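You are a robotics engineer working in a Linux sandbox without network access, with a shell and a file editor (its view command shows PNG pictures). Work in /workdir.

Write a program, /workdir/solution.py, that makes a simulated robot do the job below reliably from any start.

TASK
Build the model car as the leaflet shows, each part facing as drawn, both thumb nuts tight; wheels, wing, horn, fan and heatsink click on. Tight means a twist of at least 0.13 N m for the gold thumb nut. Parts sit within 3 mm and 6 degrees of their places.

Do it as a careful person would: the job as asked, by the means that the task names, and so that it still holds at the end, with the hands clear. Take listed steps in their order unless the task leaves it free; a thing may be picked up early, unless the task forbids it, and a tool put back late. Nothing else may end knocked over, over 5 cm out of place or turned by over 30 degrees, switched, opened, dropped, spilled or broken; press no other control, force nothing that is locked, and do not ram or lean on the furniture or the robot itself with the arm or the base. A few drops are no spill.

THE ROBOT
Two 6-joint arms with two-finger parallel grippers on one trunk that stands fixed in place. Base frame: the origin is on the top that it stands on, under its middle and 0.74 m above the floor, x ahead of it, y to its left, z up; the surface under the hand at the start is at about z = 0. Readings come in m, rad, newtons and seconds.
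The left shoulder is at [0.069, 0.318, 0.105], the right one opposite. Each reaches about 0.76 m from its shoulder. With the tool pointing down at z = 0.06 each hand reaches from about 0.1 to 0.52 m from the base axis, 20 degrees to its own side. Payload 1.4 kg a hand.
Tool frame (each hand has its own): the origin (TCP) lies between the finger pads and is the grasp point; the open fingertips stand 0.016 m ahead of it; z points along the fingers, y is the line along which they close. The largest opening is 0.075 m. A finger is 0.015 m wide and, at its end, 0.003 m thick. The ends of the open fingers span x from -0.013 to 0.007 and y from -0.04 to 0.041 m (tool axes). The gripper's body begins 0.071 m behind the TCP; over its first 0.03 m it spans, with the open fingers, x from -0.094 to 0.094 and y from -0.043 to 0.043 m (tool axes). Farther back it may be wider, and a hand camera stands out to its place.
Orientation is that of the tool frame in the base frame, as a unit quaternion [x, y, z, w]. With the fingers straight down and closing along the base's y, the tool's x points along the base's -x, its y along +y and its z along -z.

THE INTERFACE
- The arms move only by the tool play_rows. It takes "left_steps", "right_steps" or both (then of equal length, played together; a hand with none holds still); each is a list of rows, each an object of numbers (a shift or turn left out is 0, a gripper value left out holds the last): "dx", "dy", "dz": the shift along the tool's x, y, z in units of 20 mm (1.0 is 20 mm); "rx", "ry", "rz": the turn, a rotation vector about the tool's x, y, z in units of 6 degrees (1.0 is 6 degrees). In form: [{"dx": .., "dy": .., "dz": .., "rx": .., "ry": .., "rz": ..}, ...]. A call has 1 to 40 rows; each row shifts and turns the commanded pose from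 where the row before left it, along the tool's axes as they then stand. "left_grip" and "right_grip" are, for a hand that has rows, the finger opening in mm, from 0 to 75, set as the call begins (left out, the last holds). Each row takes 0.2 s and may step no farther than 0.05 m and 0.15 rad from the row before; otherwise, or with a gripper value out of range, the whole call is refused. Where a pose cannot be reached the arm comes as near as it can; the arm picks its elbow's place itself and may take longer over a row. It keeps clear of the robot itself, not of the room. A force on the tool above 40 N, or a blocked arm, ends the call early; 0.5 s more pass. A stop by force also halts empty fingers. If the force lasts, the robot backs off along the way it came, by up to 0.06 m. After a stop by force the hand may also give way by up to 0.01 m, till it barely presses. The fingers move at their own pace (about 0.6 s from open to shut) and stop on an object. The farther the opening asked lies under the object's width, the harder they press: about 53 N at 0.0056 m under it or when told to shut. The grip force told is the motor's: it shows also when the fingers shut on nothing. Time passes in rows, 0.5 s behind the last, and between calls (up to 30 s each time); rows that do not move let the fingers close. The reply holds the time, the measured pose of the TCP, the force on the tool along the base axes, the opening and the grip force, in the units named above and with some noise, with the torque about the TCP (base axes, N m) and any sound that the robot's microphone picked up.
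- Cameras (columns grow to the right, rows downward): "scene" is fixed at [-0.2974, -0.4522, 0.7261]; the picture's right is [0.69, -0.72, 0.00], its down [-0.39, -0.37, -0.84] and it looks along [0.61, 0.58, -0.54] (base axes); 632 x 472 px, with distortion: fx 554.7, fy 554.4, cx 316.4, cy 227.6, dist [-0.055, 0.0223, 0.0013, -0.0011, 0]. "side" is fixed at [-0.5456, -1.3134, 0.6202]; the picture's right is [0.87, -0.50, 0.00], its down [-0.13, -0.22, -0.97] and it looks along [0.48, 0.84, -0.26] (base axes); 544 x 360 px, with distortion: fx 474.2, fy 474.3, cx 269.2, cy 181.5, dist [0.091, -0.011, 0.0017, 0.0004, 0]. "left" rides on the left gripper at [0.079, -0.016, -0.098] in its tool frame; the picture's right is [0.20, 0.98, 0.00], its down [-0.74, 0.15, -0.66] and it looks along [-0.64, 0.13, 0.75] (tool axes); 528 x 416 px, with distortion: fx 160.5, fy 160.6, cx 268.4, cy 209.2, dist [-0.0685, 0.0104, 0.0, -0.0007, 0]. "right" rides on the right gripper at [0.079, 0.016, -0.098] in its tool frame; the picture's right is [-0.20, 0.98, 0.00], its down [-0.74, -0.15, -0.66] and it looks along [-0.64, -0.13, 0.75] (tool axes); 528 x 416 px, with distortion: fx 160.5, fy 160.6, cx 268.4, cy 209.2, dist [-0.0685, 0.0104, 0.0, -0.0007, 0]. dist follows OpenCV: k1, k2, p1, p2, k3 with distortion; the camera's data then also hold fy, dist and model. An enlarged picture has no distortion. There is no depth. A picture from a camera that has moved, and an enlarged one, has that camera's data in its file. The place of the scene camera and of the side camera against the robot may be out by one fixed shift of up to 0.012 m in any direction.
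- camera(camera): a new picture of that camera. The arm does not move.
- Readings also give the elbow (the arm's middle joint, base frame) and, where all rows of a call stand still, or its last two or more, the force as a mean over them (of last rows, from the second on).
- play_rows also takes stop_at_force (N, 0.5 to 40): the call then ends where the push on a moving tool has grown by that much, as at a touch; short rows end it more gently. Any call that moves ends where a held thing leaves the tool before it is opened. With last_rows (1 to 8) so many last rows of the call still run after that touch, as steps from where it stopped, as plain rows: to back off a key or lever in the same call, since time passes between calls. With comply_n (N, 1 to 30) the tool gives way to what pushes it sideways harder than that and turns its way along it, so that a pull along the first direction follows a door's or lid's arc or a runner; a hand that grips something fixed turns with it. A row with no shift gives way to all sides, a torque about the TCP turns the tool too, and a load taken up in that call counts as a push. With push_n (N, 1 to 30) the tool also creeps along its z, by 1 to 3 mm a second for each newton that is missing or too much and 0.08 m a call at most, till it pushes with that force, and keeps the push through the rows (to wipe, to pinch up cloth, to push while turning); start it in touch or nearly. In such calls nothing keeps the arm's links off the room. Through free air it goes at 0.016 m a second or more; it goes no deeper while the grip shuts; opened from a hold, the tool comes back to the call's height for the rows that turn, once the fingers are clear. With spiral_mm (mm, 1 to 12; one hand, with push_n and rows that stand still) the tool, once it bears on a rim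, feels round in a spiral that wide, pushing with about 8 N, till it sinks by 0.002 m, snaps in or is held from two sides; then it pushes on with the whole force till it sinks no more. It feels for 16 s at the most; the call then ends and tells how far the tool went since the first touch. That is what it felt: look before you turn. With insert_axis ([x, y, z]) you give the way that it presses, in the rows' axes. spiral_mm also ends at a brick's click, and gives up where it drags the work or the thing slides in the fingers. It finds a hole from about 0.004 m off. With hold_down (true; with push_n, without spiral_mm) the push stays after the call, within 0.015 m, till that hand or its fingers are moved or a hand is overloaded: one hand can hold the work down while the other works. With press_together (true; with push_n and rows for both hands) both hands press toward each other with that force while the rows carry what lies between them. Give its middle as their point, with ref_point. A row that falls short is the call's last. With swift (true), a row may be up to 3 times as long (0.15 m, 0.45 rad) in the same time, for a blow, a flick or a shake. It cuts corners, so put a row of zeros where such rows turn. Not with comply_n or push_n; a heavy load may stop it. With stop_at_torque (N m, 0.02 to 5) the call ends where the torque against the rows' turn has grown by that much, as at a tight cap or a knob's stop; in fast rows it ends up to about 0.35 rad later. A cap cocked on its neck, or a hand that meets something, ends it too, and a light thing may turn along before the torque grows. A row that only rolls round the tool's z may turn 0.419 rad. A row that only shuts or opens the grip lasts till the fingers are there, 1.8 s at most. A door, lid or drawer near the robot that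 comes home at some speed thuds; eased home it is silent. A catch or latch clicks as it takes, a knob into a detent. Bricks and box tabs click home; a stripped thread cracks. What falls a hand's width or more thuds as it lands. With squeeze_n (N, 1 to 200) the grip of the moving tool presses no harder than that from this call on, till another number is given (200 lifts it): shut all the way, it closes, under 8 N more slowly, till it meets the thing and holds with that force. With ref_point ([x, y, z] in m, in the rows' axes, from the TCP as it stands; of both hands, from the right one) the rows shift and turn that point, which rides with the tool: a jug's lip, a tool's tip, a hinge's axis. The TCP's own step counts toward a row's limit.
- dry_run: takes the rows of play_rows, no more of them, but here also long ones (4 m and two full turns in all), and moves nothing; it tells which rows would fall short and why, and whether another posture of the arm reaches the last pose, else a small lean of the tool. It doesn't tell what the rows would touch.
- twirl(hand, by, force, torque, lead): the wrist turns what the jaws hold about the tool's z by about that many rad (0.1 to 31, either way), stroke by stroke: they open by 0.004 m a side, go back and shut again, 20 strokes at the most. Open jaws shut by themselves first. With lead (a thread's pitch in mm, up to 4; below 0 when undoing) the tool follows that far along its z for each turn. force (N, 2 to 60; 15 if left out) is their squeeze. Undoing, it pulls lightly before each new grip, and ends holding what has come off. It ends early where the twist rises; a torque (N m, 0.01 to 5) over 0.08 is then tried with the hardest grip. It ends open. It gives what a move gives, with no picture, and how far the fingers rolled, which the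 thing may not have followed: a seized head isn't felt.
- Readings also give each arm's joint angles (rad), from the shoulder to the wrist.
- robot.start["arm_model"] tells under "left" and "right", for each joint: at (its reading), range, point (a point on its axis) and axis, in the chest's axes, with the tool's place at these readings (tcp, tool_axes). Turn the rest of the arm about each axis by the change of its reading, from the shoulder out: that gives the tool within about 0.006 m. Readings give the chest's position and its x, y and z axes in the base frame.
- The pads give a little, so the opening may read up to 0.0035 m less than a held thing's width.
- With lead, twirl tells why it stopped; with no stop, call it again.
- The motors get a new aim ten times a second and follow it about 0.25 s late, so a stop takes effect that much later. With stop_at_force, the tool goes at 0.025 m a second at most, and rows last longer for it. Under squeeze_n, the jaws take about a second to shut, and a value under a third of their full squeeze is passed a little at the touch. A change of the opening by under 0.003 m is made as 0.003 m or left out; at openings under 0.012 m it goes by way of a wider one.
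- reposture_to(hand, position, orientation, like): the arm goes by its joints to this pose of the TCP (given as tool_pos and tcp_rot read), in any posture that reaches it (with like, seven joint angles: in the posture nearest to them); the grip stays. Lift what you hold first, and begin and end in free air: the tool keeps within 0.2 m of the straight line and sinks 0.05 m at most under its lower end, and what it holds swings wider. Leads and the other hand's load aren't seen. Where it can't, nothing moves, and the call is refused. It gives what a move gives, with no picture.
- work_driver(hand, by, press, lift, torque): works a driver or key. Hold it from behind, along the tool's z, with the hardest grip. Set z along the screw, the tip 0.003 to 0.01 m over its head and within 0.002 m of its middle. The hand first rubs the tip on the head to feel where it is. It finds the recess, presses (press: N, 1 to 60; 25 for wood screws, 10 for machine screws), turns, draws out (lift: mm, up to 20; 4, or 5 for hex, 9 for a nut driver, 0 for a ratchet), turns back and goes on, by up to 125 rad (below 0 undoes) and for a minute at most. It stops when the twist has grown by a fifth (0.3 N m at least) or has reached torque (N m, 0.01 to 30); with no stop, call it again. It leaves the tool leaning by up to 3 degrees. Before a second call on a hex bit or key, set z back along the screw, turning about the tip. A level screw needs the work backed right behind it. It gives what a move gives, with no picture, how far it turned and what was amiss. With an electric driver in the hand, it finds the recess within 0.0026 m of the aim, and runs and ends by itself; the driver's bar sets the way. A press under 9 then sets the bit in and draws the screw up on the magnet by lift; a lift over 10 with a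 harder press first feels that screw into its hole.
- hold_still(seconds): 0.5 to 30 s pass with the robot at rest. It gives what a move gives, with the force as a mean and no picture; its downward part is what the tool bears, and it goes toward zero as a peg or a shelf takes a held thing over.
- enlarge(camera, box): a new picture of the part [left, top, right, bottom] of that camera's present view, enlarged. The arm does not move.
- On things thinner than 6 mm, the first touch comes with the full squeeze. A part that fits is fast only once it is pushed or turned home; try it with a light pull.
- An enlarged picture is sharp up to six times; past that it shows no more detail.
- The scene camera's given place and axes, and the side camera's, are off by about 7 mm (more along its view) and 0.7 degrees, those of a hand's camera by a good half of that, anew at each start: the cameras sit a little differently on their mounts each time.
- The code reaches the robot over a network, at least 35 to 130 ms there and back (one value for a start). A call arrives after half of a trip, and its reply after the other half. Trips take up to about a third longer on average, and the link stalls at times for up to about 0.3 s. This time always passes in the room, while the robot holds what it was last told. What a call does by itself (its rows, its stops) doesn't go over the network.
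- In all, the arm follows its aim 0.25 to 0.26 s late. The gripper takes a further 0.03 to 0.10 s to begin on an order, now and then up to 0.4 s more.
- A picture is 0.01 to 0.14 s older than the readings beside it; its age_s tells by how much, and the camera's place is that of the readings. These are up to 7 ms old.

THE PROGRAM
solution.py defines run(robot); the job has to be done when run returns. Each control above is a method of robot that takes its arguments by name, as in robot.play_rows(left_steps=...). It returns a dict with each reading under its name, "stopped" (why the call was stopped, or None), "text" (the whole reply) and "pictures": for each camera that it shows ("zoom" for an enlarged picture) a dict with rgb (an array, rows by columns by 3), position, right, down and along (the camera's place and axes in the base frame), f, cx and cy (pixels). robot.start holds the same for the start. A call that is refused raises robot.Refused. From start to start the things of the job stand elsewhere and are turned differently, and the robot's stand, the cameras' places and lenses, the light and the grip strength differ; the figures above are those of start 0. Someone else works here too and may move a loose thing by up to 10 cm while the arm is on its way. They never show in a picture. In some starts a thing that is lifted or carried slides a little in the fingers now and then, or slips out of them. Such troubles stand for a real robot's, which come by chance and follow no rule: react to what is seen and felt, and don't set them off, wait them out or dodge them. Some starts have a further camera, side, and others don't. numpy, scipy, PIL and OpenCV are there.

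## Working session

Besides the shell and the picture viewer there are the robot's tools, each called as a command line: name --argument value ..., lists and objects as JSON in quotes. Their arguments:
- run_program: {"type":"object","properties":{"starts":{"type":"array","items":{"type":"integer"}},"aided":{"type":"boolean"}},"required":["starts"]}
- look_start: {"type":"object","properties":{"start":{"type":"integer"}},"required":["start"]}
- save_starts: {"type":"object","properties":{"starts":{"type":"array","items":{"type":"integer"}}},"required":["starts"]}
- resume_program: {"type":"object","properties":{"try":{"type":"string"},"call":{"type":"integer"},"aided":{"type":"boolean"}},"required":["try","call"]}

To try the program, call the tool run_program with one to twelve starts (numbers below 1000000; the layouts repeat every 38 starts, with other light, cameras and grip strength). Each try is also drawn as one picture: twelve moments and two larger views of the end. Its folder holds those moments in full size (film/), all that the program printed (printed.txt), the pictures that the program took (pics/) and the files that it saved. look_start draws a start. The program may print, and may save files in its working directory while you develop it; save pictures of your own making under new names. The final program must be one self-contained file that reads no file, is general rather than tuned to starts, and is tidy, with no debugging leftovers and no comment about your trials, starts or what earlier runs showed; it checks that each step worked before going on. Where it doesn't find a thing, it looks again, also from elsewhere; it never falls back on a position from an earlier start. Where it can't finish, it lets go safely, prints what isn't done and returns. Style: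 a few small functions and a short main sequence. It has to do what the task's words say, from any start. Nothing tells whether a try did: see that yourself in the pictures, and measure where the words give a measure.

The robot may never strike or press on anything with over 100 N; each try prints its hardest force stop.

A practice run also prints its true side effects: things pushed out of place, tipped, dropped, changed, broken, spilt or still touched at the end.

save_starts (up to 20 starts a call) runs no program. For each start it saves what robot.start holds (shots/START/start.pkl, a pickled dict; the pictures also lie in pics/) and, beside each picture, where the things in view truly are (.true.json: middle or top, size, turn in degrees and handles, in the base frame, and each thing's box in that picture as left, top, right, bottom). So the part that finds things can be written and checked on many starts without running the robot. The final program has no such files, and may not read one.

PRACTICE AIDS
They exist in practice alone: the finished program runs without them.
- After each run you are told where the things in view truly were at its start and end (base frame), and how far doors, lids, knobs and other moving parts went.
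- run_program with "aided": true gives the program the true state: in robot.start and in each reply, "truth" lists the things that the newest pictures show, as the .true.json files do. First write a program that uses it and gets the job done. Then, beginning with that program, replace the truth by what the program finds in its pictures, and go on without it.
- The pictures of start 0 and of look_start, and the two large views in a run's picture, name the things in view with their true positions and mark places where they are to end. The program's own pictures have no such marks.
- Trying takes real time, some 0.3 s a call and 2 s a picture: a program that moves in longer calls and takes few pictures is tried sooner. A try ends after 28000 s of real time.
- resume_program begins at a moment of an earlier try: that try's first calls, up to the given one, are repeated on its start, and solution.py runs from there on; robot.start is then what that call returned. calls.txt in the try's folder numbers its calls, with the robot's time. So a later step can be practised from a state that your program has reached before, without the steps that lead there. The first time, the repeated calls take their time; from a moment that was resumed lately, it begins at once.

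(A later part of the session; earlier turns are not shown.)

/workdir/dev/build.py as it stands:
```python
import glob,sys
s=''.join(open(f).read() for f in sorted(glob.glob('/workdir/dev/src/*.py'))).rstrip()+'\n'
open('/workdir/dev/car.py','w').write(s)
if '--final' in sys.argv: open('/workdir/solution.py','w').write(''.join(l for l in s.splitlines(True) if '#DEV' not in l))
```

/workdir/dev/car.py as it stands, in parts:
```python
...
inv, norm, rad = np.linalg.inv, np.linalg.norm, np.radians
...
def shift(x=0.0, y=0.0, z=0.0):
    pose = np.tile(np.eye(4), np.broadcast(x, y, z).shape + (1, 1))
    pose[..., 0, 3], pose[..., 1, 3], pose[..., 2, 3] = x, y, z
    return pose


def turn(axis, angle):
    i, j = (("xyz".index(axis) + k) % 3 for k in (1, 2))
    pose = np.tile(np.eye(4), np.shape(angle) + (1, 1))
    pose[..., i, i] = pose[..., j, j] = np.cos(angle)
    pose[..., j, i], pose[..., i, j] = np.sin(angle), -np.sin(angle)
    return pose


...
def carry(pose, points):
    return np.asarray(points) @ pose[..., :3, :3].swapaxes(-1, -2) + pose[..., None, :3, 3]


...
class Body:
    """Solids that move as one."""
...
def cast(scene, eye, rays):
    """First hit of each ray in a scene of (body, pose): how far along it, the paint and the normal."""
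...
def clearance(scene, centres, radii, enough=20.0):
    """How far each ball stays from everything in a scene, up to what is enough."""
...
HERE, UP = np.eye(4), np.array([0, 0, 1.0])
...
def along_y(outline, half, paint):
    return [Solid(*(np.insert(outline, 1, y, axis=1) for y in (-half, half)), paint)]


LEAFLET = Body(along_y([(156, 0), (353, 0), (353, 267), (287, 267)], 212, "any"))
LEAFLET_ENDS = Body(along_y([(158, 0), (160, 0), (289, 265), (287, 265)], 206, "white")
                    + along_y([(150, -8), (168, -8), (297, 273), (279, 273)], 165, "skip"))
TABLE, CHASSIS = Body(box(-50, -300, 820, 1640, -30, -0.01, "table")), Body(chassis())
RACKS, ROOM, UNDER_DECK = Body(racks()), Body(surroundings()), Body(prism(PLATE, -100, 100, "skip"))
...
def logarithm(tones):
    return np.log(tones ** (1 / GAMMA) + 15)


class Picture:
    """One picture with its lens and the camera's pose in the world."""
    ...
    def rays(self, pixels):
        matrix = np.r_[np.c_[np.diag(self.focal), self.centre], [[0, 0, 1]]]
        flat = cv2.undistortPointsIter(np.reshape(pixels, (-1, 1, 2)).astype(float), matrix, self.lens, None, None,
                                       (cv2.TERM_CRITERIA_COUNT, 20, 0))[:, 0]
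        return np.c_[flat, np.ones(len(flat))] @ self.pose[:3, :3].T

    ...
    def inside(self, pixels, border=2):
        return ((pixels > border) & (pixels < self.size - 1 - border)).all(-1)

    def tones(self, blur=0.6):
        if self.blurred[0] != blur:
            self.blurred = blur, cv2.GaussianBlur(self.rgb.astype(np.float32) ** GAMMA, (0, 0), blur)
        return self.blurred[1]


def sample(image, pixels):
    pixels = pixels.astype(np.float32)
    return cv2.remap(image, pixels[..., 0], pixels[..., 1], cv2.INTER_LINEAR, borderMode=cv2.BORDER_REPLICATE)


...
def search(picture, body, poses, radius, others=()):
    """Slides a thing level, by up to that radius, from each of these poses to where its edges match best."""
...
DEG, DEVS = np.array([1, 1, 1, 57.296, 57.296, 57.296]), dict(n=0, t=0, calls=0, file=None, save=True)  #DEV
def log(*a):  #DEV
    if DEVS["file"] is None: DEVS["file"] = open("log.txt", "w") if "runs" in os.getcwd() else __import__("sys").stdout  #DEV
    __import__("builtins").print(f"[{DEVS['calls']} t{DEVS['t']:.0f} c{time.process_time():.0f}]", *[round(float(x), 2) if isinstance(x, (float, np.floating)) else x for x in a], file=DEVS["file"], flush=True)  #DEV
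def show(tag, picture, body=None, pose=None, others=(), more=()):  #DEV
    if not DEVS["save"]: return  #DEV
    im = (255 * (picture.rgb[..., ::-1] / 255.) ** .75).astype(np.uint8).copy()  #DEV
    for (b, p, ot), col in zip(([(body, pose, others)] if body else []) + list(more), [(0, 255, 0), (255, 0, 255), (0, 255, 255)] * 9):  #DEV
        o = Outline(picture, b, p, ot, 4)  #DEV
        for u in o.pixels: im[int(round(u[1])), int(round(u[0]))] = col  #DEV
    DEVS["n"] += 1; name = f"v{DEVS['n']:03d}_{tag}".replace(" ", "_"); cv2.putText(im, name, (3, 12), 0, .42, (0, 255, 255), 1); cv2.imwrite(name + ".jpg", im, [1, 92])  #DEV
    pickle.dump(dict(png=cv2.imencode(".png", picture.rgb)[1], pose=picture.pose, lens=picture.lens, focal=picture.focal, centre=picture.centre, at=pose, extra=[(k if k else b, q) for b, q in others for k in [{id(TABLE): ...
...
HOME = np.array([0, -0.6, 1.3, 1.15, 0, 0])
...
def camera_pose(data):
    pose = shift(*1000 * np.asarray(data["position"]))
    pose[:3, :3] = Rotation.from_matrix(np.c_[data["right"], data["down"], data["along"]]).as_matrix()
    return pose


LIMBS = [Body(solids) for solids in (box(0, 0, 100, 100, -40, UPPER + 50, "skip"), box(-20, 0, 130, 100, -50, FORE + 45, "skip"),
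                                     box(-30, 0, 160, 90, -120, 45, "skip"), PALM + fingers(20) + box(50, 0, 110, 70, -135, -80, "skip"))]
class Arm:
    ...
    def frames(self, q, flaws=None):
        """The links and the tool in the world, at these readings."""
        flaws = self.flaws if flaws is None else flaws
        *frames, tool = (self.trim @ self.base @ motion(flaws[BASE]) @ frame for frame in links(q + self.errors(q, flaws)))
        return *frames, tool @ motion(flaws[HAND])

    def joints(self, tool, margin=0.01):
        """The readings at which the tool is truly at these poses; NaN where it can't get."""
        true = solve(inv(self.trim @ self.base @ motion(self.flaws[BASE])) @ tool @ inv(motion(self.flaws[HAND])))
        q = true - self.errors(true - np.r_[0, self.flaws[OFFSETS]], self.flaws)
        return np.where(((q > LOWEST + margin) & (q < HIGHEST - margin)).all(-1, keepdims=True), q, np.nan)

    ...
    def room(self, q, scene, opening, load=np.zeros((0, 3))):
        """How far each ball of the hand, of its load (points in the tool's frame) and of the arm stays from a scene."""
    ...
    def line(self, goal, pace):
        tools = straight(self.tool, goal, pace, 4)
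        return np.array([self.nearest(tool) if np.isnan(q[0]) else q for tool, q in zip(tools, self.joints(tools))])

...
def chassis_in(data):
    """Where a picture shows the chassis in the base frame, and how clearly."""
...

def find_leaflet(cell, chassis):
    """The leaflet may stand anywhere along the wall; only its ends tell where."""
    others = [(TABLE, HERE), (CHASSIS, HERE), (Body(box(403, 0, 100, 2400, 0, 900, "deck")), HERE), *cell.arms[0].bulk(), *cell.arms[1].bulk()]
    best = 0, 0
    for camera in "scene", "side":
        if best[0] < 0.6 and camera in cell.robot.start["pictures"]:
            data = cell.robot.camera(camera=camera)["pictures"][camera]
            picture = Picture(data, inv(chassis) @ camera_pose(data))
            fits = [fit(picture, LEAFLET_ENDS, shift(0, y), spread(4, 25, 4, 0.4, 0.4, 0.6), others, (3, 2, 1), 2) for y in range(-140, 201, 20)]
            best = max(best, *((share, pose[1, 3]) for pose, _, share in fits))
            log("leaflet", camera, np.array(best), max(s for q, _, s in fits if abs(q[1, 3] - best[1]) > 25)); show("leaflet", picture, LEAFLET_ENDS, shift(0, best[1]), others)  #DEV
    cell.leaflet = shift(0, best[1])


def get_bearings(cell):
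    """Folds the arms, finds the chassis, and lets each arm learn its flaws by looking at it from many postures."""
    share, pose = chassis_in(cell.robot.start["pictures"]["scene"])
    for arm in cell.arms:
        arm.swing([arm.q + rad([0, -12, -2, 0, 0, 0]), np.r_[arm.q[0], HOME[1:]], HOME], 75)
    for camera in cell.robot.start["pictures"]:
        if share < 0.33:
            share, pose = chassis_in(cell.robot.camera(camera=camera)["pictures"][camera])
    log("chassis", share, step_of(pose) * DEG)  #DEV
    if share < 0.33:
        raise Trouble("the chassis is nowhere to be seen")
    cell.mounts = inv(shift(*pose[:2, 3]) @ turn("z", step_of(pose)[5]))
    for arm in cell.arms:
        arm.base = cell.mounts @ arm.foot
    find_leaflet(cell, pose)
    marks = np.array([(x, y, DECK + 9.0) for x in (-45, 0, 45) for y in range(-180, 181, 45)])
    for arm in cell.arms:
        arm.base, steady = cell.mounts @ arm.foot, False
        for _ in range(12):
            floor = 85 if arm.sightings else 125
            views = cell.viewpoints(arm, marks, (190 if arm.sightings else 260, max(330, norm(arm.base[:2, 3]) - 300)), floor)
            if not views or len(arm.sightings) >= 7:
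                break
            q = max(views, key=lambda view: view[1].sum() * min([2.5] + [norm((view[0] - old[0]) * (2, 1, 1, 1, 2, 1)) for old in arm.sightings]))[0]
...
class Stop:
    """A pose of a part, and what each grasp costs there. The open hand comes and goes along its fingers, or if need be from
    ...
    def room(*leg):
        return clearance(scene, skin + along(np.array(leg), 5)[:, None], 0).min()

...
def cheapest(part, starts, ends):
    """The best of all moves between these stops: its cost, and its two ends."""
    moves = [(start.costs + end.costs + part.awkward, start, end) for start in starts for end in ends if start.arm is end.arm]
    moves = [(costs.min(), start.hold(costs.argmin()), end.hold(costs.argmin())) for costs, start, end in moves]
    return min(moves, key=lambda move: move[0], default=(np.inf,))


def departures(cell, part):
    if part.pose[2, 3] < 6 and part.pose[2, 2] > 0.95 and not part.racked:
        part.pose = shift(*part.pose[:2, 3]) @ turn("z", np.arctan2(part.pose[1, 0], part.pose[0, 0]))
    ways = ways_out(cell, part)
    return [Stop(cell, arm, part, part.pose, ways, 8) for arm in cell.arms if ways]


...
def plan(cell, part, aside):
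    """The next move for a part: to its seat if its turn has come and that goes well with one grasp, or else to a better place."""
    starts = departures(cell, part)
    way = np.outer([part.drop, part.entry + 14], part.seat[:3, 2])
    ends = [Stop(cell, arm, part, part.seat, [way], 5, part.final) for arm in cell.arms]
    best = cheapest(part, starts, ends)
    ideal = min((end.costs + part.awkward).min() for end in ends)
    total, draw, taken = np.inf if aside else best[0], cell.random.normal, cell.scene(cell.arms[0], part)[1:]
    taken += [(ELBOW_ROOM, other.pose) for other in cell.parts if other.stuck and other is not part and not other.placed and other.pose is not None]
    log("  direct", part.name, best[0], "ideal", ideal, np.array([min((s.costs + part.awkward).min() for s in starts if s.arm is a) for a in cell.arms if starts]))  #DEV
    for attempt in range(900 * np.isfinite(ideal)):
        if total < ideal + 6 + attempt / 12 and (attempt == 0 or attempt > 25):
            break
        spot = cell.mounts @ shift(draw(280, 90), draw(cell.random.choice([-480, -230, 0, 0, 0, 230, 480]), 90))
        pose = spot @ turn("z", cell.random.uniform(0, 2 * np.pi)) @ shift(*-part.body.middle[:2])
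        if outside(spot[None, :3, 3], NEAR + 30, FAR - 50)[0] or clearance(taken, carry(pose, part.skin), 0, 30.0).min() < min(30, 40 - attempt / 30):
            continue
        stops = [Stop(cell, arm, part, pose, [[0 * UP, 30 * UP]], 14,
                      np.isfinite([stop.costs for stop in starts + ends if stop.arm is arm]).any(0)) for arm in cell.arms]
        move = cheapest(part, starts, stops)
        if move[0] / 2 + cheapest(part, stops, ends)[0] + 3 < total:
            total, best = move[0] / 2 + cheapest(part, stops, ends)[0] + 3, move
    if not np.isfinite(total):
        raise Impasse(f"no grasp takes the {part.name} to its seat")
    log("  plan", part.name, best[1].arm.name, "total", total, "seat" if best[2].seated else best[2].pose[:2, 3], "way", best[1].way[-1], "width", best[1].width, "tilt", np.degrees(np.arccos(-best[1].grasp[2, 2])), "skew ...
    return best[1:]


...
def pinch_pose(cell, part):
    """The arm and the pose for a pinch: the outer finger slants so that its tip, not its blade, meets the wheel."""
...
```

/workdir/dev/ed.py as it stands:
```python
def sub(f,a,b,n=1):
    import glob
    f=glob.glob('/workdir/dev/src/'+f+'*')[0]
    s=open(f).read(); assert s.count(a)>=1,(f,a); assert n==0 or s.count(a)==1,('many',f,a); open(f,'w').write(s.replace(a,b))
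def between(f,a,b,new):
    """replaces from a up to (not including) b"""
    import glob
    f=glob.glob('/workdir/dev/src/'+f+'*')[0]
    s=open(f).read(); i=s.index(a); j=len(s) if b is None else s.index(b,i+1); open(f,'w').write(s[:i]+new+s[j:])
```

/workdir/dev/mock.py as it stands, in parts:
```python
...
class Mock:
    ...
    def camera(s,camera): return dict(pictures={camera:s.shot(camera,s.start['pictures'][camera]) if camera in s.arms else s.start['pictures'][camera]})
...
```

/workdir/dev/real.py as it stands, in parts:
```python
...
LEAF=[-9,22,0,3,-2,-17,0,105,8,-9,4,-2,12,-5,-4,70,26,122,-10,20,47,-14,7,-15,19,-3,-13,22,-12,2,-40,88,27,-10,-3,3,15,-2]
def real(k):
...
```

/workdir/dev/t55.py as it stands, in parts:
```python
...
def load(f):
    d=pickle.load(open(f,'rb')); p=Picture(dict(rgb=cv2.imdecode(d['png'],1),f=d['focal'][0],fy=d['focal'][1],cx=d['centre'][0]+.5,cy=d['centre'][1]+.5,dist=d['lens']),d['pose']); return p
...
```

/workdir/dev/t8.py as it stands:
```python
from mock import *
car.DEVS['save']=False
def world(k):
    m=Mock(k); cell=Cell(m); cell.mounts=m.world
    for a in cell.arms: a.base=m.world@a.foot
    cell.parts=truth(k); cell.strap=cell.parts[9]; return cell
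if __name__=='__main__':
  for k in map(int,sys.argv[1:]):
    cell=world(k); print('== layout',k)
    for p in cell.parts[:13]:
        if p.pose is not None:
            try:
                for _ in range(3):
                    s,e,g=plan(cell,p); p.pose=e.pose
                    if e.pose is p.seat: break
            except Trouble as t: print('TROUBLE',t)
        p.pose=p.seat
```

View /tmp/a.png

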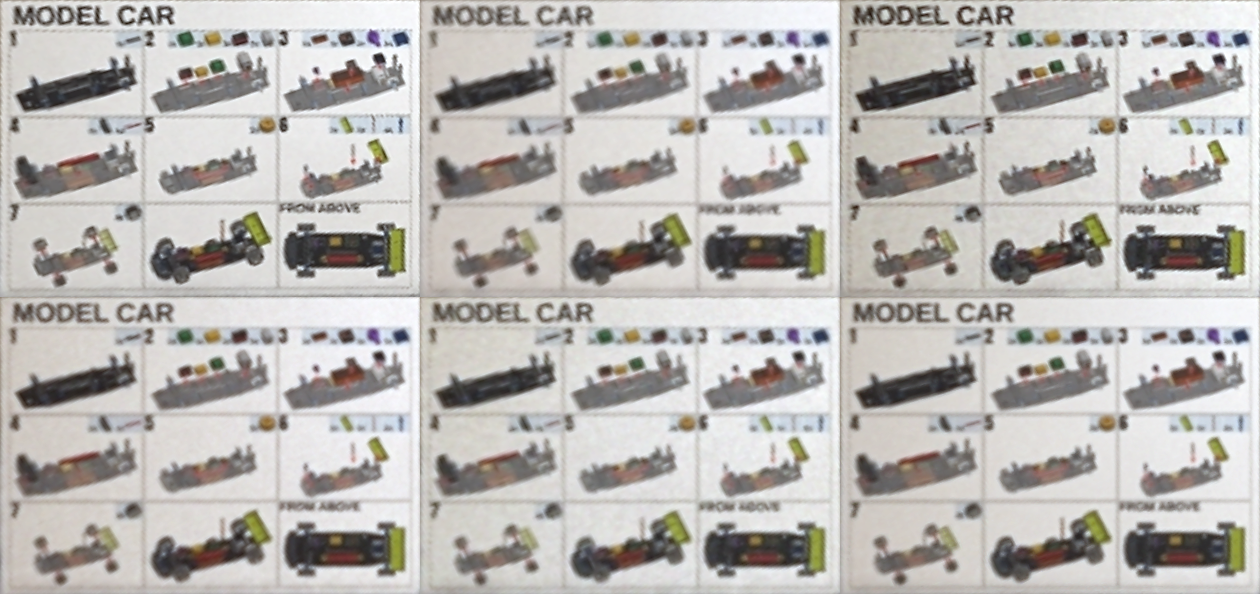

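```bash
cd /workdir/dev; export OMP_NUM_THREADS=1; cp -r src src_054b; python3 - <<'E'
from ed import *
between('30','LEAFLET = Body(','TABLE, CHASSIS = ','''LEAFLET = Body(along_y([(146, 0), (353, 0), (353, 260), (296, 260)], 215, "any"))
DRAWINGS = [(15, 16, 175, 16, 14), (25, 99, 125, 76, 26), (160, 99, 260, 76, 22), (295, 99, 395, 76, 22), (25, 183, 125, 162, 26),
            (170, 182, 250, 163, 20), (310, 185, 378, 170, 18), (45, 268, 105, 248, 16), (165, 265, 255, 241, 34), (300, 252, 390, 252, 38)]
''')
between('60','def find_leaflet','def get_bearings','''def find_leaflet(views):
    """The leaflet may stand anywhere near the wall; its drawings (strokes, from its top left corner) tell where.
    Each view is a picture and the limbs that may hide it."""
    ink = np.zeros((300, 420), np.float32)
    for *ends, width in DRAWINGS:
        cv2.line(ink, ends[:2], ends[2:], 1, width)
    ink, (down, right) = cv2.resize(ink, (28, 20), interpolation=cv2.INTER_AREA).ravel(), np.mgrid[7.5:300:15, 7.5:420:15].reshape(2, -1)
    places, scores = np.mgrid[-90:41:3, -80:161:4, :1].reshape(3, -1).T, 0
    points = carry(shift(150) @ turn("y", rad(30)), np.c_[0 * down, 210 - right, 297 - down]) + places[:, None]
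    for picture, limbs in views:
        grid, pixels = np.mgrid[1:picture.size[1]:4, 1:picture.size[0]:4][::-1].transpose(1, 2, 0), picture.pixels(points)
        free = np.isinf(cast(limbs, picture.pose[:3, 3], picture.rays(grid))[0]).reshape(grid.shape[:2])
        weights = sample(free.astype(np.float32), pixels / 4) * picture.inside(pixels) + 1e-6
        shades = sample(logarithm(picture.tones(1.5)).mean(2), pixels)
        seen, drawn = (values - (weights * values).sum(1, keepdims=True) / weights.sum(1, keepdims=True) for values in (shades, ink))
        matches = -(weights * seen * drawn).sum(1) / np.sqrt((weights * seen ** 2).sum(1) * (weights * drawn ** 2).sum(1) + 1)
        scores = scores + weights.sum(1) * matches.clip(0) ** 3
    log("leaflet", places[scores.argmax()], scores.max(), scores[norm(places - places[scores.argmax()], axis=1) > 30].max()); show("leaflet", picture, LEAFLET, shift(*places[scores.argmax()]), [])  #DEV
    return shift(*places[scores.argmax()])


''')
sub('60','''    share, pose = chassis_in(cell.robot.start["pictures"]["scene"])
    for arm in cell.arms:''','''    views = [(data, [arm.q for arm in cell.arms]) for camera, data in cell.robot.start["pictures"].items() if camera in ("scene", "side")]
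    share, pose = chassis_in(cell.robot.start["pictures"]["scene"])
    for arm in cell.arms:''')
sub('60','''    find_leaflet(cell, pose)
''','''    views.append((cell.robot.camera(camera="scene")["pictures"]["scene"], [HOME, HOME]))
    cell.leaflet = find_leaflet([(Picture(data, inv(pose) @ camera_pose(data)),
                                  [limb for arm, q in zip(cell.arms, postures) for limb in zip(LIMBS, arm.frames(q))]) for data, postures in views])
''')
E
grep -n "LEAFLET_ENDS" src/*; python3 build.py; cat > t64.py <<'E'
from mock import *
import sys,car
from real import LEAF
DEVS['save']=False
for k in range(int(sys.argv[1]),int(sys.argv[2])):
    m=Mock(k); d=m.start['pictures']['scene']
    share,pose=chassis_in(d)
    limbs=[e for a in m.arms.values() for e in zip(LIMBS,a.frames(a.q))]
    V=[(Picture(d,inv(pose)@camera_pose(d)),limbs) for c,d in m.start['pictures'].items() if c in('scene','side')]
    print(k,LEAF[k%38],end=' ')
    out=[]; car.log=lambda *a: out.append('%s %.0f %.0f'%(a[1][:2],a[2],a[3]))
    for v in V: find_leaflet([v])
    if len(V)>1: find_leaflet(V)
    print(' | '.join(out),flush=True)
E
time (python3 t64.py 0 20 > /tmp/o1 2>&1 & python3 t64.py 20 40 > /tmp/o2 2>&1; wait); cat /tmp/o1 /tmp/o2 | sed 's/  */ /g' | tail -45
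```

```text
0 -9 [6 0] 329 56 | [33 4] 48 26 | [6 0] 332 56
1 22 [0 8] 173 63 | [-30 8] 66 18 | [0 8] 185 68
2 0 [3 0] 260 47 | [39 56] 10 7 | [3 0] 260 47
3 3 [-12 -12] 10 7 | [21 0] 26 15 | [15 0] 33 20
4 -2 [ 3 -4] 257 63 | [ 0 -44] 166 51 | [ 3 -4] 261 177
5 -17 [-6 -8] 108 32 | [-33 -28] 23 16 | [ -9 -12] 119 47
6 0 [3 4] 301 58 | [ 9 36] 81 35 | [3 8] 307 95
7 105 [ 0 104] 84 16 | [ 9 104] 228 84 | [ 9 108] 286 68
8 8 [ 6 12] 80 22 | [-21 -12] 108 42 | [-21 -8] 118 80
9 -9 [ 0 -4] 323 48 | [24 36] 250 85 | [ 0 -4] 336 250
10 4 [ 6 24] 40 32 | [ -6 -16] 2 2 | [ 6 20] 40 34
11 -2 [ 9 -8] 260 70 | [-15 -16] 170 42 | [ 6 -8] 314 141
12 12 [ 9 16] 89 28 | [-54 -80] 0 0 | [ 9 16] 89 28
13 -5 [9 4] 121 43 | [ -9 112] 12 6 | [9 4] 122 47
14 -4 [12 0] 145 33 | [12 12] 201 59 | [12 4] 302 62
15 70 [-21 32] 109 19 | [-21 -4] 19 9 | [-21 32] 111 30
16 26 [-51 16] 95 29 | [ 30 108] 10 5 | [-51 16] 95 29
17 122 [-24 112] 200 47 | [ -3 144] 138 80 | [-24 112] 261 138
18 -10 [-12 -12] 210 51 | [-21 -36] 7 2 | [-12 -12] 212 52
19 20 [-12 16] 144 35 | [-45 -4] 17 3 | [-12 16] 145 35
20 47 [-6 52] 328 51 | [ 3 56] 155 107 | [-6 48] 459 137
21 -14 [12 -4] 131 24 | [ 3 -32] 14 8 | [12 -4] 137 25
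22 7 [-9 8] 332 57 | [33 20] 263 140 | [-6 8] 385 263
23 -15 [-30 -20] 111 28 | [-63 40] 22 15 | [-30 -20] 111 28
24 19 [ 3 20] 228 55 | [-12 12] 11 2 | [ 3 20] 236 57
25 -3 [9 8] 315 44 | [39 60] 134 48 | [9 8] 316 134
26 -13 [12 0] 79 21 | [-66 -48] 7 5 | [12 0] 79 21
27 22 [-18 12] 48 17 | [ 0 16] 55 31 | [-15 12] 91 43
28 -12 [ 3 -8] 180 74 | [ 21 -32] 28 20 | [ 3 -8] 188 89
29 2 [-48 -12] 263 41 | [-24 12] 127 25 | [-45 -8] 276 127
30 -40 [ -9 -28] 93 24 | [ 9 -52] 26 14 | [ -9 -28] 96 33
31 88 [-15 72] 77 14 | [ 30 132] 18 9 | [-15 72] 78 18
32 27 [12 24] 270 56 | [-9 0] 69 36 | [ 9 24] 302 73
33 -10 [-30 -24] 65 12 | [ 39 -52] 4 4 | [-30 -24] 65 12
34 -3 [12 4] 321 68 | [-54 -60] 151 51 | [12 4] 321 151
35 3 [-3 -4] 196 60 | [-6 0] 18 4 | [-3 -4] 209 64
36 15 [9 8] 132 31 | [ 0 -20] 20 10 | [9 4] 142 31
37 -2 [ 6 -12] 150 36 | [ 15 -32] 12 11 | [ 6 -12] 155 38
38 -9 [9 0] 322 54 | [18 32] 20 6 | [9 0] 322 60
39 22 [-6 8] 108 45 | [12 16] 14 9 | [-6 8] 117 45
real	1m19.223s
user	2m19.315s
sys	0m11.626s
```

```bash
cd /workdir; grep -n "AXLE *=\|AXLE,\|FRONT, \|, AXLE" dev/src/30_models.py | head -3; for d in runs/0[45]*; do s=${d##*start}; l=$((s%38)); if [ $l = 16 -o $l = 29 -o $l = 23 -o $l = 33 ]; then echo "$d L$l $(grep -c 'FITTED wheel' $d/log.txt) $(tail -1 $d/printed.txt | cut -c1-60) | $(awk '/FITTED wheel/{n++} n>=2' $d/log.txt | grep -c 'TROUBLE') $(awk '/FITTED wheel/{n++} n>=2' $d/log.txt | grep 'NOTE' | grep -c 'force on')"; fi; done; cat dev/real.py; cat dev/t39.py
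```

```text
8:DECK, FRONT, REAR, AXLE, STAND_END = 33.0, 112.0, -155.0, 54.0, -87.0
22:    for y in FRONT, REAR:
24:            y, AXLE, rod(0, 0, 5.85, 53, 64, "blue") + rod(0, 0, 7.25, 64, 69.7, "steel") + rod(0, 0, 3, 69.7, 85, "steel")))
runs/044_start109 L33 0  | 0 0
runs/045_start130 L16 0  | 0 0
runs/046_start137 L23 4  | 7 0
runs/046_start143 L29 4  | 0 0
runs/050_start244 L16 0  | 0 0
runs/050_start251 L23 4  | 4 0
runs/054_start257 L29 4  | 0 0
runs/054_start261 L33 4  | 16 0
"""Layouts with the truth, filled up with what surveys found."""
from t8 import *
import glob,os
LEAF=[-9,22,0,3,-2,-17,0,105,8,-9,4,-2,12,-5,-4,70,26,122,-10,20,47,-14,7,-15,19,-3,-13,22,-12,2,-40,88,27,-10,-3,3,15,-2]
def real(k):
    cell=world(k); f=f'/tmp/lay{k}.pkl'
    if not os.path.exists(f):
        found=[]
        for g in sorted(glob.glob('/workdir/runs/*/ck*survey.pkl'),reverse=True):
            if int(g.split('_start')[1].split('/')[0].split('_')[0])%38==k:
                try: found+=[(p.name,p.pose) for p in pickle.load(open(g,'rb')).parts if p.pose is not None and p.slot is None]
                except Exception as e: pass
        pickle.dump(found,open(f,'wb'))
    found=pickle.load(open(f,'rb'))
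    for p in cell.parts:
        if p.pose is None:
            for n,q in found:
                if n==p.name and all(o.pose is None or o.name!=n or gap(o.pose,q)[0]>25 for o in cell.parts): p.pose=shift(*q[:2,3])@turn('z',np.arctan2(q[1,0],q[0,0])); break
    if k==12: cell.parts[5].pose=shift(31,133)@turn('z',.6)
    cell.leaflet=shift(0,LEAF[k]); cell.busy=cell.arms[0]; return cell
if __name__=='__main__':
  car.log=lambda *a:None
  for k in range(*map(int,sys.argv[1].split(':'))):
    cell=real(k); out=[]
    for p in cell.parts:
        if p.slot is not None: continue
        if p.pose is None: out.append(p.name[:4]+'?'); continue
        if hemmed_in(cell,p):
            c0=grasp_cost(cell,p); p.find_grasps(SKEWS if len(p.folds)<5 else [0],3); c=grasp_cost(cell,p); p.find_grasps([0],12)
            if c>16: out.append(f'{p.name[:4]}({p.middle[0]:.0f},{p.middle[1]:.0f},{np.degrees(np.arctan2(p.pose[1,0],p.pose[0,0])):.0f}) {c:.0f}')
    print(k,chassis_at(k),*out,flush=True)
from t35 import *
import t35
def fm(cell,p,aside):
    s,e=plan(cell,p,aside); out.append(f'{p.name[:4]}>'+('' if e.seated else 'T')+(f'k{abs(s.skew)*57.3:.0f}' if s.skew else '')+(f'w{norm(s.way[1][:2]):.0f}' if len(s.way)>2 else '')+('^' if s.steep else '')); p.pose=e.pose
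    if e.seated:
        p.fitted=p.placed=True; p.pose=p.seat
        if len(s.way)==2 and not s.steep: out.pop()
car.move=fm
for k in (map(int,sys.argv[1:]) if ':' not in sys.argv[1] else range(*map(int,sys.argv[1].split(':')))):
    t=time.time(); t35.out=out=[]; cell=real(k)
    for p in cell.parts:
        if p.pose is None: p.fitted=True; out.append(p.name[:4]+'?')
    for p in cell.parts:
        if not install(cell,p): out.append('FAIL_'+p.name); p.pose=p.seat; p.fitted=p.placed=True
    print(k,round(time.time()-t),*out,flush=True)
```

```bash
cd /workdir; for d in runs/054*; do echo "$d $(grep -c FITTED $d/log.txt) $(grep -h 'car is built\|Not fitted' $d/printed.txt | cut -c1-80) T=$(grep -c TROUBLE $d/log.txt)"; done; grep TROUBLE runs/054_start261/log.txt | cut -c1-100 | awk '{$2="";$3="";print}' | head -40
```

```text
runs/054_start252 20  T=0
runs/054_start253 20  T=1
runs/054_start254 20  T=0
runs/054_start255 20  T=3
runs/054_start256 20  T=5
runs/054_start257 18  T=32
runs/054_start258 20  T=1
runs/054_start259 19  T=3
runs/054_start260 20  T=1
runs/054_start261 20  T=29
runs/054_start262 20  T=2
runs/054_start263 19  T=12
[371   TROUBLE the left arm was stopped on its way
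[375   TROUBLE the left arm was stopped on its way
[595   TROUBLE the hands can't get at the fan
[602   TROUBLE something is in the way of the left hand
[609   TROUBLE the left arm was stopped on its way
[612   TROUBLE the left arm was stopped on its way
[615   TROUBLE the left arm was stopped on its way
[618   TROUBLE the left arm was stopped on its way
[621   TROUBLE the left arm was stopped on its way
[624   TROUBLE the left arm was stopped on its way
[627   TROUBLE the left arm was stopped on its way
[630   TROUBLE the left arm was stopped on its way
[1264   TROUBLE the wing is not where it was
[1670   TROUBLE something is in the way of the right hand
[1689   TROUBLE something is in the way of the right hand
[1707   TROUBLE something is in the way of the right hand
[1728   TROUBLE something is in the way of the right hand
[1747   TROUBLE something is in the way of the right hand
[1767   TROUBLE something is in the way of the right hand
[1785   TROUBLE something is in the way of the right hand
[1800   TROUBLE something is in the way of the right hand
[1816   TROUBLE something is in the way of the right hand
[1836   TROUBLE something is in the way of the right hand
[1851   TROUBLE something is in the way of the right hand
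[1869   TROUBLE something is in the way of the right hand
[1887   TROUBLE something is in the way of the right hand
[1911   TROUBLE something is in the way of the right hand
[1931   TROUBLE something is in the way of the right hand
[1951   TROUBLE something is in the way of the right hand
```

```bash
cd /workdir/dev; export OMP_NUM_THREADS=1; python3 - <<'E'
from ed import *
sub('30','[(146, 0), (353, 0), (353, 260), (296, 260)], 215','[(143, 0), (353, 0), (353, 260), (293, 260)], 216')
sub('60','''    views = [(data, [arm.q for arm in cell.arms]) for camera, data in cell.robot.start["pictures"].items() if camera in ("scene", "side")]
    share, pose = chassis_in(cell.robot.start["pictures"]["scene"])
''','''    views = [(cell.robot.start["pictures"]["scene"], [arm.q for arm in cell.arms])]
    share, pose = chassis_in(views[0][0])
''')
sub('80','''    way = np.outer([part.drop, part.entry + 14], part.seat[:3, 2])
''','''    behind = clearance([(LEAFLET, cell.leaflet)], carry(part.seat @ shift(z=part.entry), part.skin), 0).min()
    way = np.outer([part.drop, part.entry + np.clip(behind, 7, 14)], part.seat[:3, 2])
''')
E
python3 - <<'E'
import re
rows=[l for l in open('/tmp/o1').read().split('\n')+open('/tmp/o2').read().split('\n') if l][:38]
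L=[tuple(map(int,re.search(r'\[\s*(-?\d+)\s+(-?\d+)\]',l).groups())) for l in rows]
s=open('real.py').read()
s=re.sub(r'^LEAF=.*$',lambda m:m.group(0)+'\nLEAF2='+repr(L),s,flags=re.M).replace('shift(0,LEAF[k])','shift(*LEAF2[k])')
open('real.py','w').write(s)
E
python3 build.py; time (timeout 500 python3 t39.py 16 33 15 > /tmp/o3 2>&1 & timeout 500 python3 t39.py 29 23 17 > /tmp/o4 2>&1; wait); cat /tmp/o3 /tmp/o4 | cut -c1-300 | tail -30
```

```text
16 21 bump>T
33 41 rece>Tk30 heat:rake[ -23. -137.][-97.  26.]ax0.0,0.0 horn>T thum:rake[-27. 134.][-120.    0.]ax0.0,0.0
15 27 moto>Tk30 bump>T thum>Tw20
29 111 horn>T spee:rake[  8. 169.][-116.   31.]ax0.0,0.4 bump:drag[126. 457.][-135.  -36.] bump>Tk15 serv>T batt>w50 thum>T !!wheel !!wheel FAIL_wheel !!wheel !!wheel FAIL_wheel
23 24 spee>T bump>T thum>T
17 24 bump>T serv:rake[195. 418.][-20. -35.]ax1.0,0.0 heat>T
real	2m39.492s
user	4m2.860s
sys	0m2.337s
```

```bash
cd /workdir/dev; export OMP_NUM_THREADS=1; cat > t65.py <<'E'
from t55 import *
import car
from real import LEAF2
DEVS['save']=False
for r in sys.argv[1:]:
    d=glob.glob(f'/workdir/runs/{r}')[0]; c=[]; k=int(r.split('start')[1])%38
    for f in sorted(glob.glob(d+'/v*_wide.pkl'))[:24]:
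        p=load(f); ex=pickle.load(open(f,'rb'))['extra']
        if p.inside(p.pixels(np.array([(220,y,130.) for y in (-150,0,150)]))).sum()>=2:
            c.append((p,[(b,q) for b,q in ex if isinstance(b,Body)]+[(CHASSIS,HERE)]))
    out=[]; car.log=lambda *a: out.append('%s %.0f %.0f'%(a[1][:2],a[2],a[3]))
    find_leaflet(c[:8]); print(r,k,LEAF2[k],len(c),out,flush=True)
E
(python3 t65.py 054_start257 054_start261 054_start253 054_start262 & python3 t65.py 050_start244 050_start251 054_start254 054_start260; wait) 2>&1 | tail -12; sed -n '/^def pinch_pose/,/^def pinch(/p' src/90_handle.py
```

```text
054_start257 29 (-48, -12) 16 ['[-42 -16] 219 116']
050_start244 16 (-51, 16) 15 ['[-42  16] 41 22']
050_start251 23 (-30, -20) 5 ['[-24 -44] 102 45']
054_start261 33 (-30, -24) 7 ['[-21 -48] 274 202']
054_start254 26 (12, 0) 6 ['[ 6 -8] 43 22']
054_start253 25 (9, 8) 6 ['[ 24 156] 33 33']
054_start260 32 (12, 24) 11 ['[ 0 24] 138 86']
054_start262 34 (12, 4) 9 ['[15 12] 216 94']
def pinch_pose(cell, part):
    """The arm and the pose for a pinch: the outer finger slants so that its tip, not its blade, meets the wheel."""
    out, choices = part.seat[0, 2], []
    grids = np.meshgrid(rad(np.arange(-90, 91, 3)), rad([90, -90]), rad([13, 10, 7, 4, 1]), [-2.5, 0, 2.5])
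    leans, flips, slants, asides = (np.ravel(grid) for grid in grids)
    tools = (shift(out * 47, part.seat[1, 3], AXLE) @ turn("x", leans) @ shift(z=3.8) @ turn("y", np.pi + out * slants)
             @ shift(-24.5 * out) @ turn("z", flips) @ shift(asides - 3, 0, -16))
    for arm in cell.arms:
        postures = arm.joints(tools @ shift(z=[[-2], [-12], [-24]]))
        fine = ~np.isnan(postures).any((0, 2))
        rooms = arm.room(postures[:, fine], cell.scene(arm), 56).min((0, 2))
        costs = tools[fine, 2, 2] + 4 / np.maximum(rooms, 0.01) + strain(postures[0, fine]) + np.abs(asides[fine]) / 4 + 60 * (slants[fine] - rad(10)) ** 2
        choices += [(cost + (arm is not cell.busy), arm, tool) for cost, tool in zip(costs, tools[fine]) if cost < 20]
    if not choices:
        raise Trouble("the hands can't get round the wheel")
    _, arm, tool = min(choices, key=lambda choice: choice[0])
    log("  pinch", arm.name, len(choices), _, tool[:3, 2], np.degrees(arm.joints(tool)))  #DEV
    return arm, tool


def pinch(cell, part):
```

```bash
cd /workdir/dev; export OMP_NUM_THREADS=1; cat > t66.py <<'E'
from real import *
car.log=lambda *a:None
for k in map(int,sys.argv[1:]):
  cell=real(k)
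  for p in cell.parts[:18]: p.pose=p.seat; p.placed=p.fitted=True
  for x in -51,-45,-39,-33,0:
    cell.leaflet=shift(x,cell.leaflet[1,3]); out=[]
    for p in cell.parts[18:]:
        behind = clearance([(LEAFLET, cell.leaflet)], carry(p.seat @ shift(z=p.entry), p.skin), 0).min()
        way = np.outer([p.drop, p.entry + np.clip(behind, 7, 14)], p.seat[:3, 2])
        out.append([round(float((Stop(cell, arm, p, p.seat, [way], 5, p.final).costs+p.awkward).min()),1) for arm in cell.arms])
        old=p.pose; p.pose=p.seat
        try: pinch_pose(cell,p); out.append('ok')
        except Trouble: out.append('NOPINCH')
        p.pose=old
    print(k,x,round(behind,1),out,flush=True)
E
(python3 t66.py 29 23 > /tmp/o3 & python3 t66.py 16 33 > /tmp/o4; wait); cat /tmp/o3 /tmp/o4
```

```text
29 -51 1.1 [[7.2, inf], 'ok', [7.8, inf], 'ok']
29 -45 6.3 [[7.0, inf], 'ok', [7.8, inf], 'ok']
29 -39 11.5 [[7.1, inf], 'ok', [8.0, inf], 'ok']
29 -33 16.7 [[7.1, inf], 'ok', [8.2, inf], 'ok']
29 0 20.0 [[7.1, inf], 'ok', [8.2, inf], 'ok']
23 -51 1.1 [[6.8, 11.1], 'ok', [inf, 7.6], 'ok']
23 -45 6.3 [[6.7, 10.6], 'ok', [inf, 7.6], 'ok']
23 -39 11.5 [[6.9, 10.8], 'ok', [inf, 7.9], 'ok']
23 -33 16.7 [[6.9, 10.9], 'ok', [inf, 8.0], 'ok']
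23 0 20.0 [[6.9, 9.8], 'ok', [inf, 8.0], 'ok']
16 -51 1.1 [[7.0, 13.8], 'ok', [10.2, 9.7], 'ok']
16 -45 6.3 [[6.9, 13.8], 'ok', [10.2, 9.7], 'ok']
16 -39 11.5 [[7.0, 14.4], 'ok', [11.5, 10.4], 'ok']
16 -33 16.7 [[7.1, 14.8], 'ok', [12.6, 10.9], 'ok']
16 0 20.0 [[7.1, 14.8], 'ok', [12.6, 10.9], 'ok']
33 -51 1.1 [[6.6, 6.8], 'ok', [inf, 7.1], 'ok']
33 -45 6.3 [[6.6, 6.8], 'ok', [inf, 7.1], 'ok']
33 -39 11.5 [[6.8, 7.0], 'ok', [inf, 7.3], 'ok']
33 -33 16.7 [[6.8, 7.1], 'ok', [inf, 7.3], 'ok']
33 0 20.0 [[6.8, 7.1], 'ok', [inf, 7.3], 'ok']
```

```bash
cd /workdir/dev; export OMP_NUM_THREADS=1; cat > t67.py <<'E'
from real import *
car.log=lambda *a:None
for k in map(int,sys.argv[1:]):
  cell=real(k); y0=cell.leaflet[1,3]
  for p in cell.parts[:18]: p.pose=p.seat; p.placed=p.fitted=True
  for x,y in (-48,y0),(-42,y0),(-48,y0+8),(0,y0):
    cell.leaflet=shift(x,y); out=[]
    for p in cell.parts[18:]:
        out.append([round(float((s.costs+p.awkward).min()),1) for s in departures(cell,p)])
        way = np.outer([p.drop, p.entry + 7], p.seat[:3, 2])
        out.append(round(float(cheapest(p,departures(cell,p),[Stop(cell, arm, p, p.seat, [way], 5, p.final) for arm in cell.arms])[0]),1))
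    print(k,x,y,out,flush=True)
E
(python3 t67.py 29 23 > /tmp/o3 & python3 t67.py 16 33 > /tmp/o4; wait); cat /tmp/o3 /tmp/o4; grep "plan wheel\|direct wheel" ../runs/054_start257/log.txt ../runs/054_start261/log.txt | cut -c1-170 | head -14; grep -n "def racks" -A8 src/30_models.py
```

```text
29 -48 -12.0 [[14.4, 5.8], inf, [17.2, 5.8], inf]
29 -42 -12.0 [[14.4, 5.8], inf, [17.2, 5.8], inf]
29 -48 -4.0 [[14.4, 5.8], inf, [17.2, 5.8], inf]
29 0 -12.0 [[6.4, 5.8], 7.9, [6.1, 5.8], 9.7]
23 -48 -20.0 [[inf, 6.6], 15.6, [inf, 6.6], 13.0]
23 -42 -20.0 [[inf, 6.6], 14.3, [inf, 6.6], 13.0]
23 -48 -12.0 [[inf, 6.6], 14.3, [inf, 6.6], 13.0]
23 0 -20.0 [[inf, 6.6], 11.2, [inf, 6.6], 13.0]
16 -48 16.0 [[inf, 6.0], 16.3, [inf, 6.3], 11.8]
16 -42 16.0 [[inf, 6.0], 16.3, [inf, 6.3], 11.8]
16 -48 24.0 [[inf, 6.0], 16.3, [inf, 6.3], 11.8]
16 0 16.0 [[7.1, 6.0], 9.7, [inf, 6.3], 11.8]
33 -48 -24.0 [[inf, 6.0], 9.2, [inf, 6.0], 8.4]
33 -42 -24.0 [[inf, 6.0], 9.1, [inf, 6.0], 8.3]
33 -48 -16.0 [[inf, 6.0], 9.1, [inf, 6.0], 8.1]
33 0 -24.0 [[inf, 6.0], 7.5, [inf, 5.8], 7.9]
../runs/054_start257/log.txt:[1929 t2846 c633]   direct wheel 7.72 ideal 3.84 [7.23 5.78]
../runs/054_start257/log.txt:[1929 t2846 c633]   plan wheel right total 7.72 seat way [ 0.  0. 38.] width 25.0 tilt 90.0 skew 0.0 cost 7.72
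../runs/054_start257/log.txt:[2112 t3045 c653]   direct wheel 4.71 ideal 3.33 [3.51 3.51]
../runs/054_start257/log.txt:[2112 t3045 c653]   plan wheel right total 4.71 seat way [ 0.  0. 38.] width 58.0 tilt 36.0 skew 0.0 cost 4.71
../runs/054_start257/log.txt:[2182 t3133 c661]   direct wheel 8.75 ideal 7.6 [6.49 5.79]
../runs/054_start257/log.txt:[2182 t3133 c661]   plan wheel left total 8.75 seat way [ 0.  0. 38.] width 25.0 tilt 90.0 skew 0.0 cost 8.75
../runs/054_start257/log.txt:[2262 t3230 c672]   direct wheel 9.83 ideal 8.74 [6.53 5.8 ]
../runs/054_start257/log.txt:[2262 t3230 c672]   plan wheel left total 9.83 seat way [ 0.  0. 38.] width 25.0 tilt 90.0 skew 0.0 cost 9.83
../runs/054_start261/log.txt:[1513 t2138 c530]   direct wheel 7.24 ideal 3.82 [inf 5.8]
../runs/054_start261/log.txt:[1513 t2138 c530]   plan wheel right total 7.24 seat way [ 0.  0. 38.] width 25.0 tilt 90.0 skew 0.0 cost 7.24
../runs/054_start261/log.txt:[1582 t2215 c537]   direct wheel 5.03 ideal 4.13 [ inf 3.52]
../runs/054_start261/log.txt:[1582 t2215 c537]   plan wheel right total 5.03 seat way [ 0.  0. 38.] width 58.0 tilt 36.0 skew 0.0 cost 5.03
../runs/054_start261/log.txt:[1651 t2294 c545]   direct wheel 7.51 ideal 6.86 [ inf 5.86]
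../runs/054_start261/log.txt:[1651 t2294 c545]   plan wheel right total 7.51 seat way [ 0.  0. 38.] width 25.0 tilt 90.0 skew 0.0 cost 7.51
31:def racks():
32-    solids = box(90, -326, 150, 135, 0, 4, "wood") + box(-145, 0, 28, 120, 0, 2, "wood")
33-    solids += [solid for x in (50, 130) for y in (-271, -311, -340, -380) for solid in box(x, y, 28, 5, 4, 12, "white")]
34-    return solids + box(-145, 35, 27, 8, 2, 10, "white") + box(-145, -35, 27, 8, 2, 10, "white")
35-
36-
37-def surroundings():
38-    """Room that the hands keep out of: the walls, the mug, the can, and the neighbouring job."""
39-    return (box(403, 0, 100, 2400, 0, 900, "any") + box(0, 560, 1400, 100, 0, 900, "any")
```

```bash
cd /workdir/dev; export OMP_NUM_THREADS=1; cat > t68.py <<'E'
from real import *
car.log=lambda *a:None
cell=real(29); arm=cell.arms[0]
for p in cell.parts[:18]: p.pose=p.seat; p.placed=p.fitted=True
cell.leaflet=shift(0,-12)
for p in cell.parts[18:]:
    way = np.outer([p.drop, p.entry + 7], p.seat[:3, 2])
    s=departures(cell,p)[0]; e=Stop(cell, arm, p, p.seat, [way], 5, p.final)
    tot=s.table[0]+e.costs+p.awkward
    f,g=np.nonzero(np.isfinite(tot)); tools=p.pose@p.folds[f]@p.grasps[g]; q=arm.joints(tools)
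    R=arm.room(q,[(LEAFLET,shift(-35,-16))],p.widths[g]+8); r=R.min(1)
    print(len(f))
    for i in list(np.argsort(tot[f,g])[:4])+list(np.argsort(-r)[:6]): print(round(tot[f[i],g[i]],1),round(r[i],1),R[i].argmin(),len(arm.balls),tools[i][:3,2],tools[i][:3,0],p.widths[g[i]],np.degrees(q[i]).round())
    p.pose=p.seat
E
python3 t68.py;  X="suspect\|\] view \|sight \|CMP" N=14 /workdir/dev/at 054_start257 2182 2205;  X="suspect\|\] view \|sight \|CMP" N=12 /workdir/dev/at 054_start257 2262 2285
```

```text
60
7.9 -15.2 69 75 [-0.   -0.89 -0.45] [ 0.    0.45 -0.89] 25.0 [-27.  49.  66.  23.  53.  42.]
8.0 -13.1 69 75 [-0.   -0.87 -0.5 ] [ 0.    0.5  -0.87] 25.0 [-28.  50.  61.  29.  50.  43.]
8.1 -8.5 69 75 [-0.   -0.78 -0.63] [ 0.    0.63 -0.78] 25.0 [-30.  55.  46.  47.  43.  48.]
8.2 -7.8 72 75 [-0.   -0.84 -0.54] [ 0.    0.54 -0.84] 25.0 [-29.  53.  56.  34.  47.  44.]
14.7 0.6 34 75 [ 0.5  -0.22 -0.84] [-0.87 -0.13 -0.48] 58.0 [-38.  51.  53.  43.  -7. -39.]
17.7 -0.2 42 75 [ 0.5  -0.22 -0.84] [-0.87 -0.13 -0.48] 58.0 [-38.  51.  53.  43.  -7. -39.]
10.4 -2.7 72 75 [-0.   -0.78 -0.63] [ 0.    0.63 -0.78] 25.0 [-31.  57.  44.  45.  42.  47.]
9.7 -3.6 72 75 [-0.   -0.81 -0.59] [ 0.    0.59 -0.81] 25.0 [-30.  55.  50.  40.  45.  46.]
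9.6 -4.2 72 75 [-0.   -0.78 -0.63] [ 0.    0.63 -0.78] 25.0 [-31.  58.  45.  45.  42.  46.]
8.6 -4.9 72 75 [-0.   -0.81 -0.59] [ 0.    0.59 -0.81] 25.0 [-30.  55.  50.  40.  45.  45.]
9
9.1 -13.4 72 75 [ 0.   -0.89 -0.45] [ 0.    0.45 -0.89] 25.0 [-31.  54.  58.  23.  50.  37.]
9.7 -12.1 72 75 [ 0.   -0.89 -0.45] [ 0.    0.45 -0.89] 25.0 [-31.  53.  58.  23.  50.  37.]
10.1 -11.5 72 75 [ 0.   -0.84 -0.54] [ 0.    0.54 -0.84] 25.0 [-32.  57.  50.  33.  46.  41.]
10.7 -10.1 72 75 [ 0.   -0.84 -0.54] [ 0.    0.54 -0.84] 25.0 [-31.  56.  50.  34.  46.  42.]
15.0 -3.6 72 75 [ 0.   -0.81 -0.59] [ 0.    0.59 -0.81] 25.0 [-32.  59.  41.  42.  43.  43.]
13.1 -4.9 72 75 [ 0.   -0.81 -0.59] [ 0.    0.59 -0.81] 25.0 [-33.  60.  41.  42.  43.  43.]
12.4 -6.6 72 75 [-0.   -0.87 -0.5 ] [ 0.    0.5  -0.87] 25.0 [-32.  56.  50.  31.  48.  39.]
11.9 -6.7 72 75 [ 0.   -0.81 -0.59] [ 0.    0.59 -0.81] 25.0 [-33.  60.  41.  41.  43.  42.]
10.7 -10.1 72 75 [ 0.   -0.84 -0.54] [ 0.    0.54 -0.84] 25.0 [-31.  56.  50.  34.  46.  42.]
10.1 -11.5 72 75 [ 0.   -0.84 -0.54] [ 0.    0.54 -0.84] 25.0 [-32.  57.  50.  33.  46.  41.]
[2182] FITTED wheel
[2182] direct wheel 8.75 ideal 7.6 [6.49 5.79]
[2182] plan wheel left total 8.75 seat way [0. 0. 38.] width 25.0 tilt 90.0 skew 0.0 cost 8.75
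[2190] look wheel [0.66 0.32] [2.1 2.53 1.73 0.56 -0.09 0.36] at [119.23 -294.25 34.56 -109.91 29.27 -110.03]
[2194] look wheel [0.76 0.74] [-0.74 0.02 -0.33 -0.13 0.07 0.47] at [118.91 -293.9 33.91 -109.65 29.84 -109.83]
[2262] direct wheel 9.83 ideal 8.74 [6.53 5.8 ]
[2262] plan wheel left total 9.83 seat way [0. 0. 38.] width 25.0 tilt 90.0 skew 0.0 cost 9.83
[2267] look wheel [0.73 0.65] [-1.05 1.93 -3.58 -0.14 -0.08 -0.66] at [113.92 -362.11 34.62 100.38 42.09 100.34]
[2276] look wheel [0.48 0.48] [2.3 -1.63 -0.35 0.24 -0.44 -0.8 ] at [113.57 -359.33 35.07 100.34 42.74 99.35]
[2280] ease [1.07 0.79 3.91]
```

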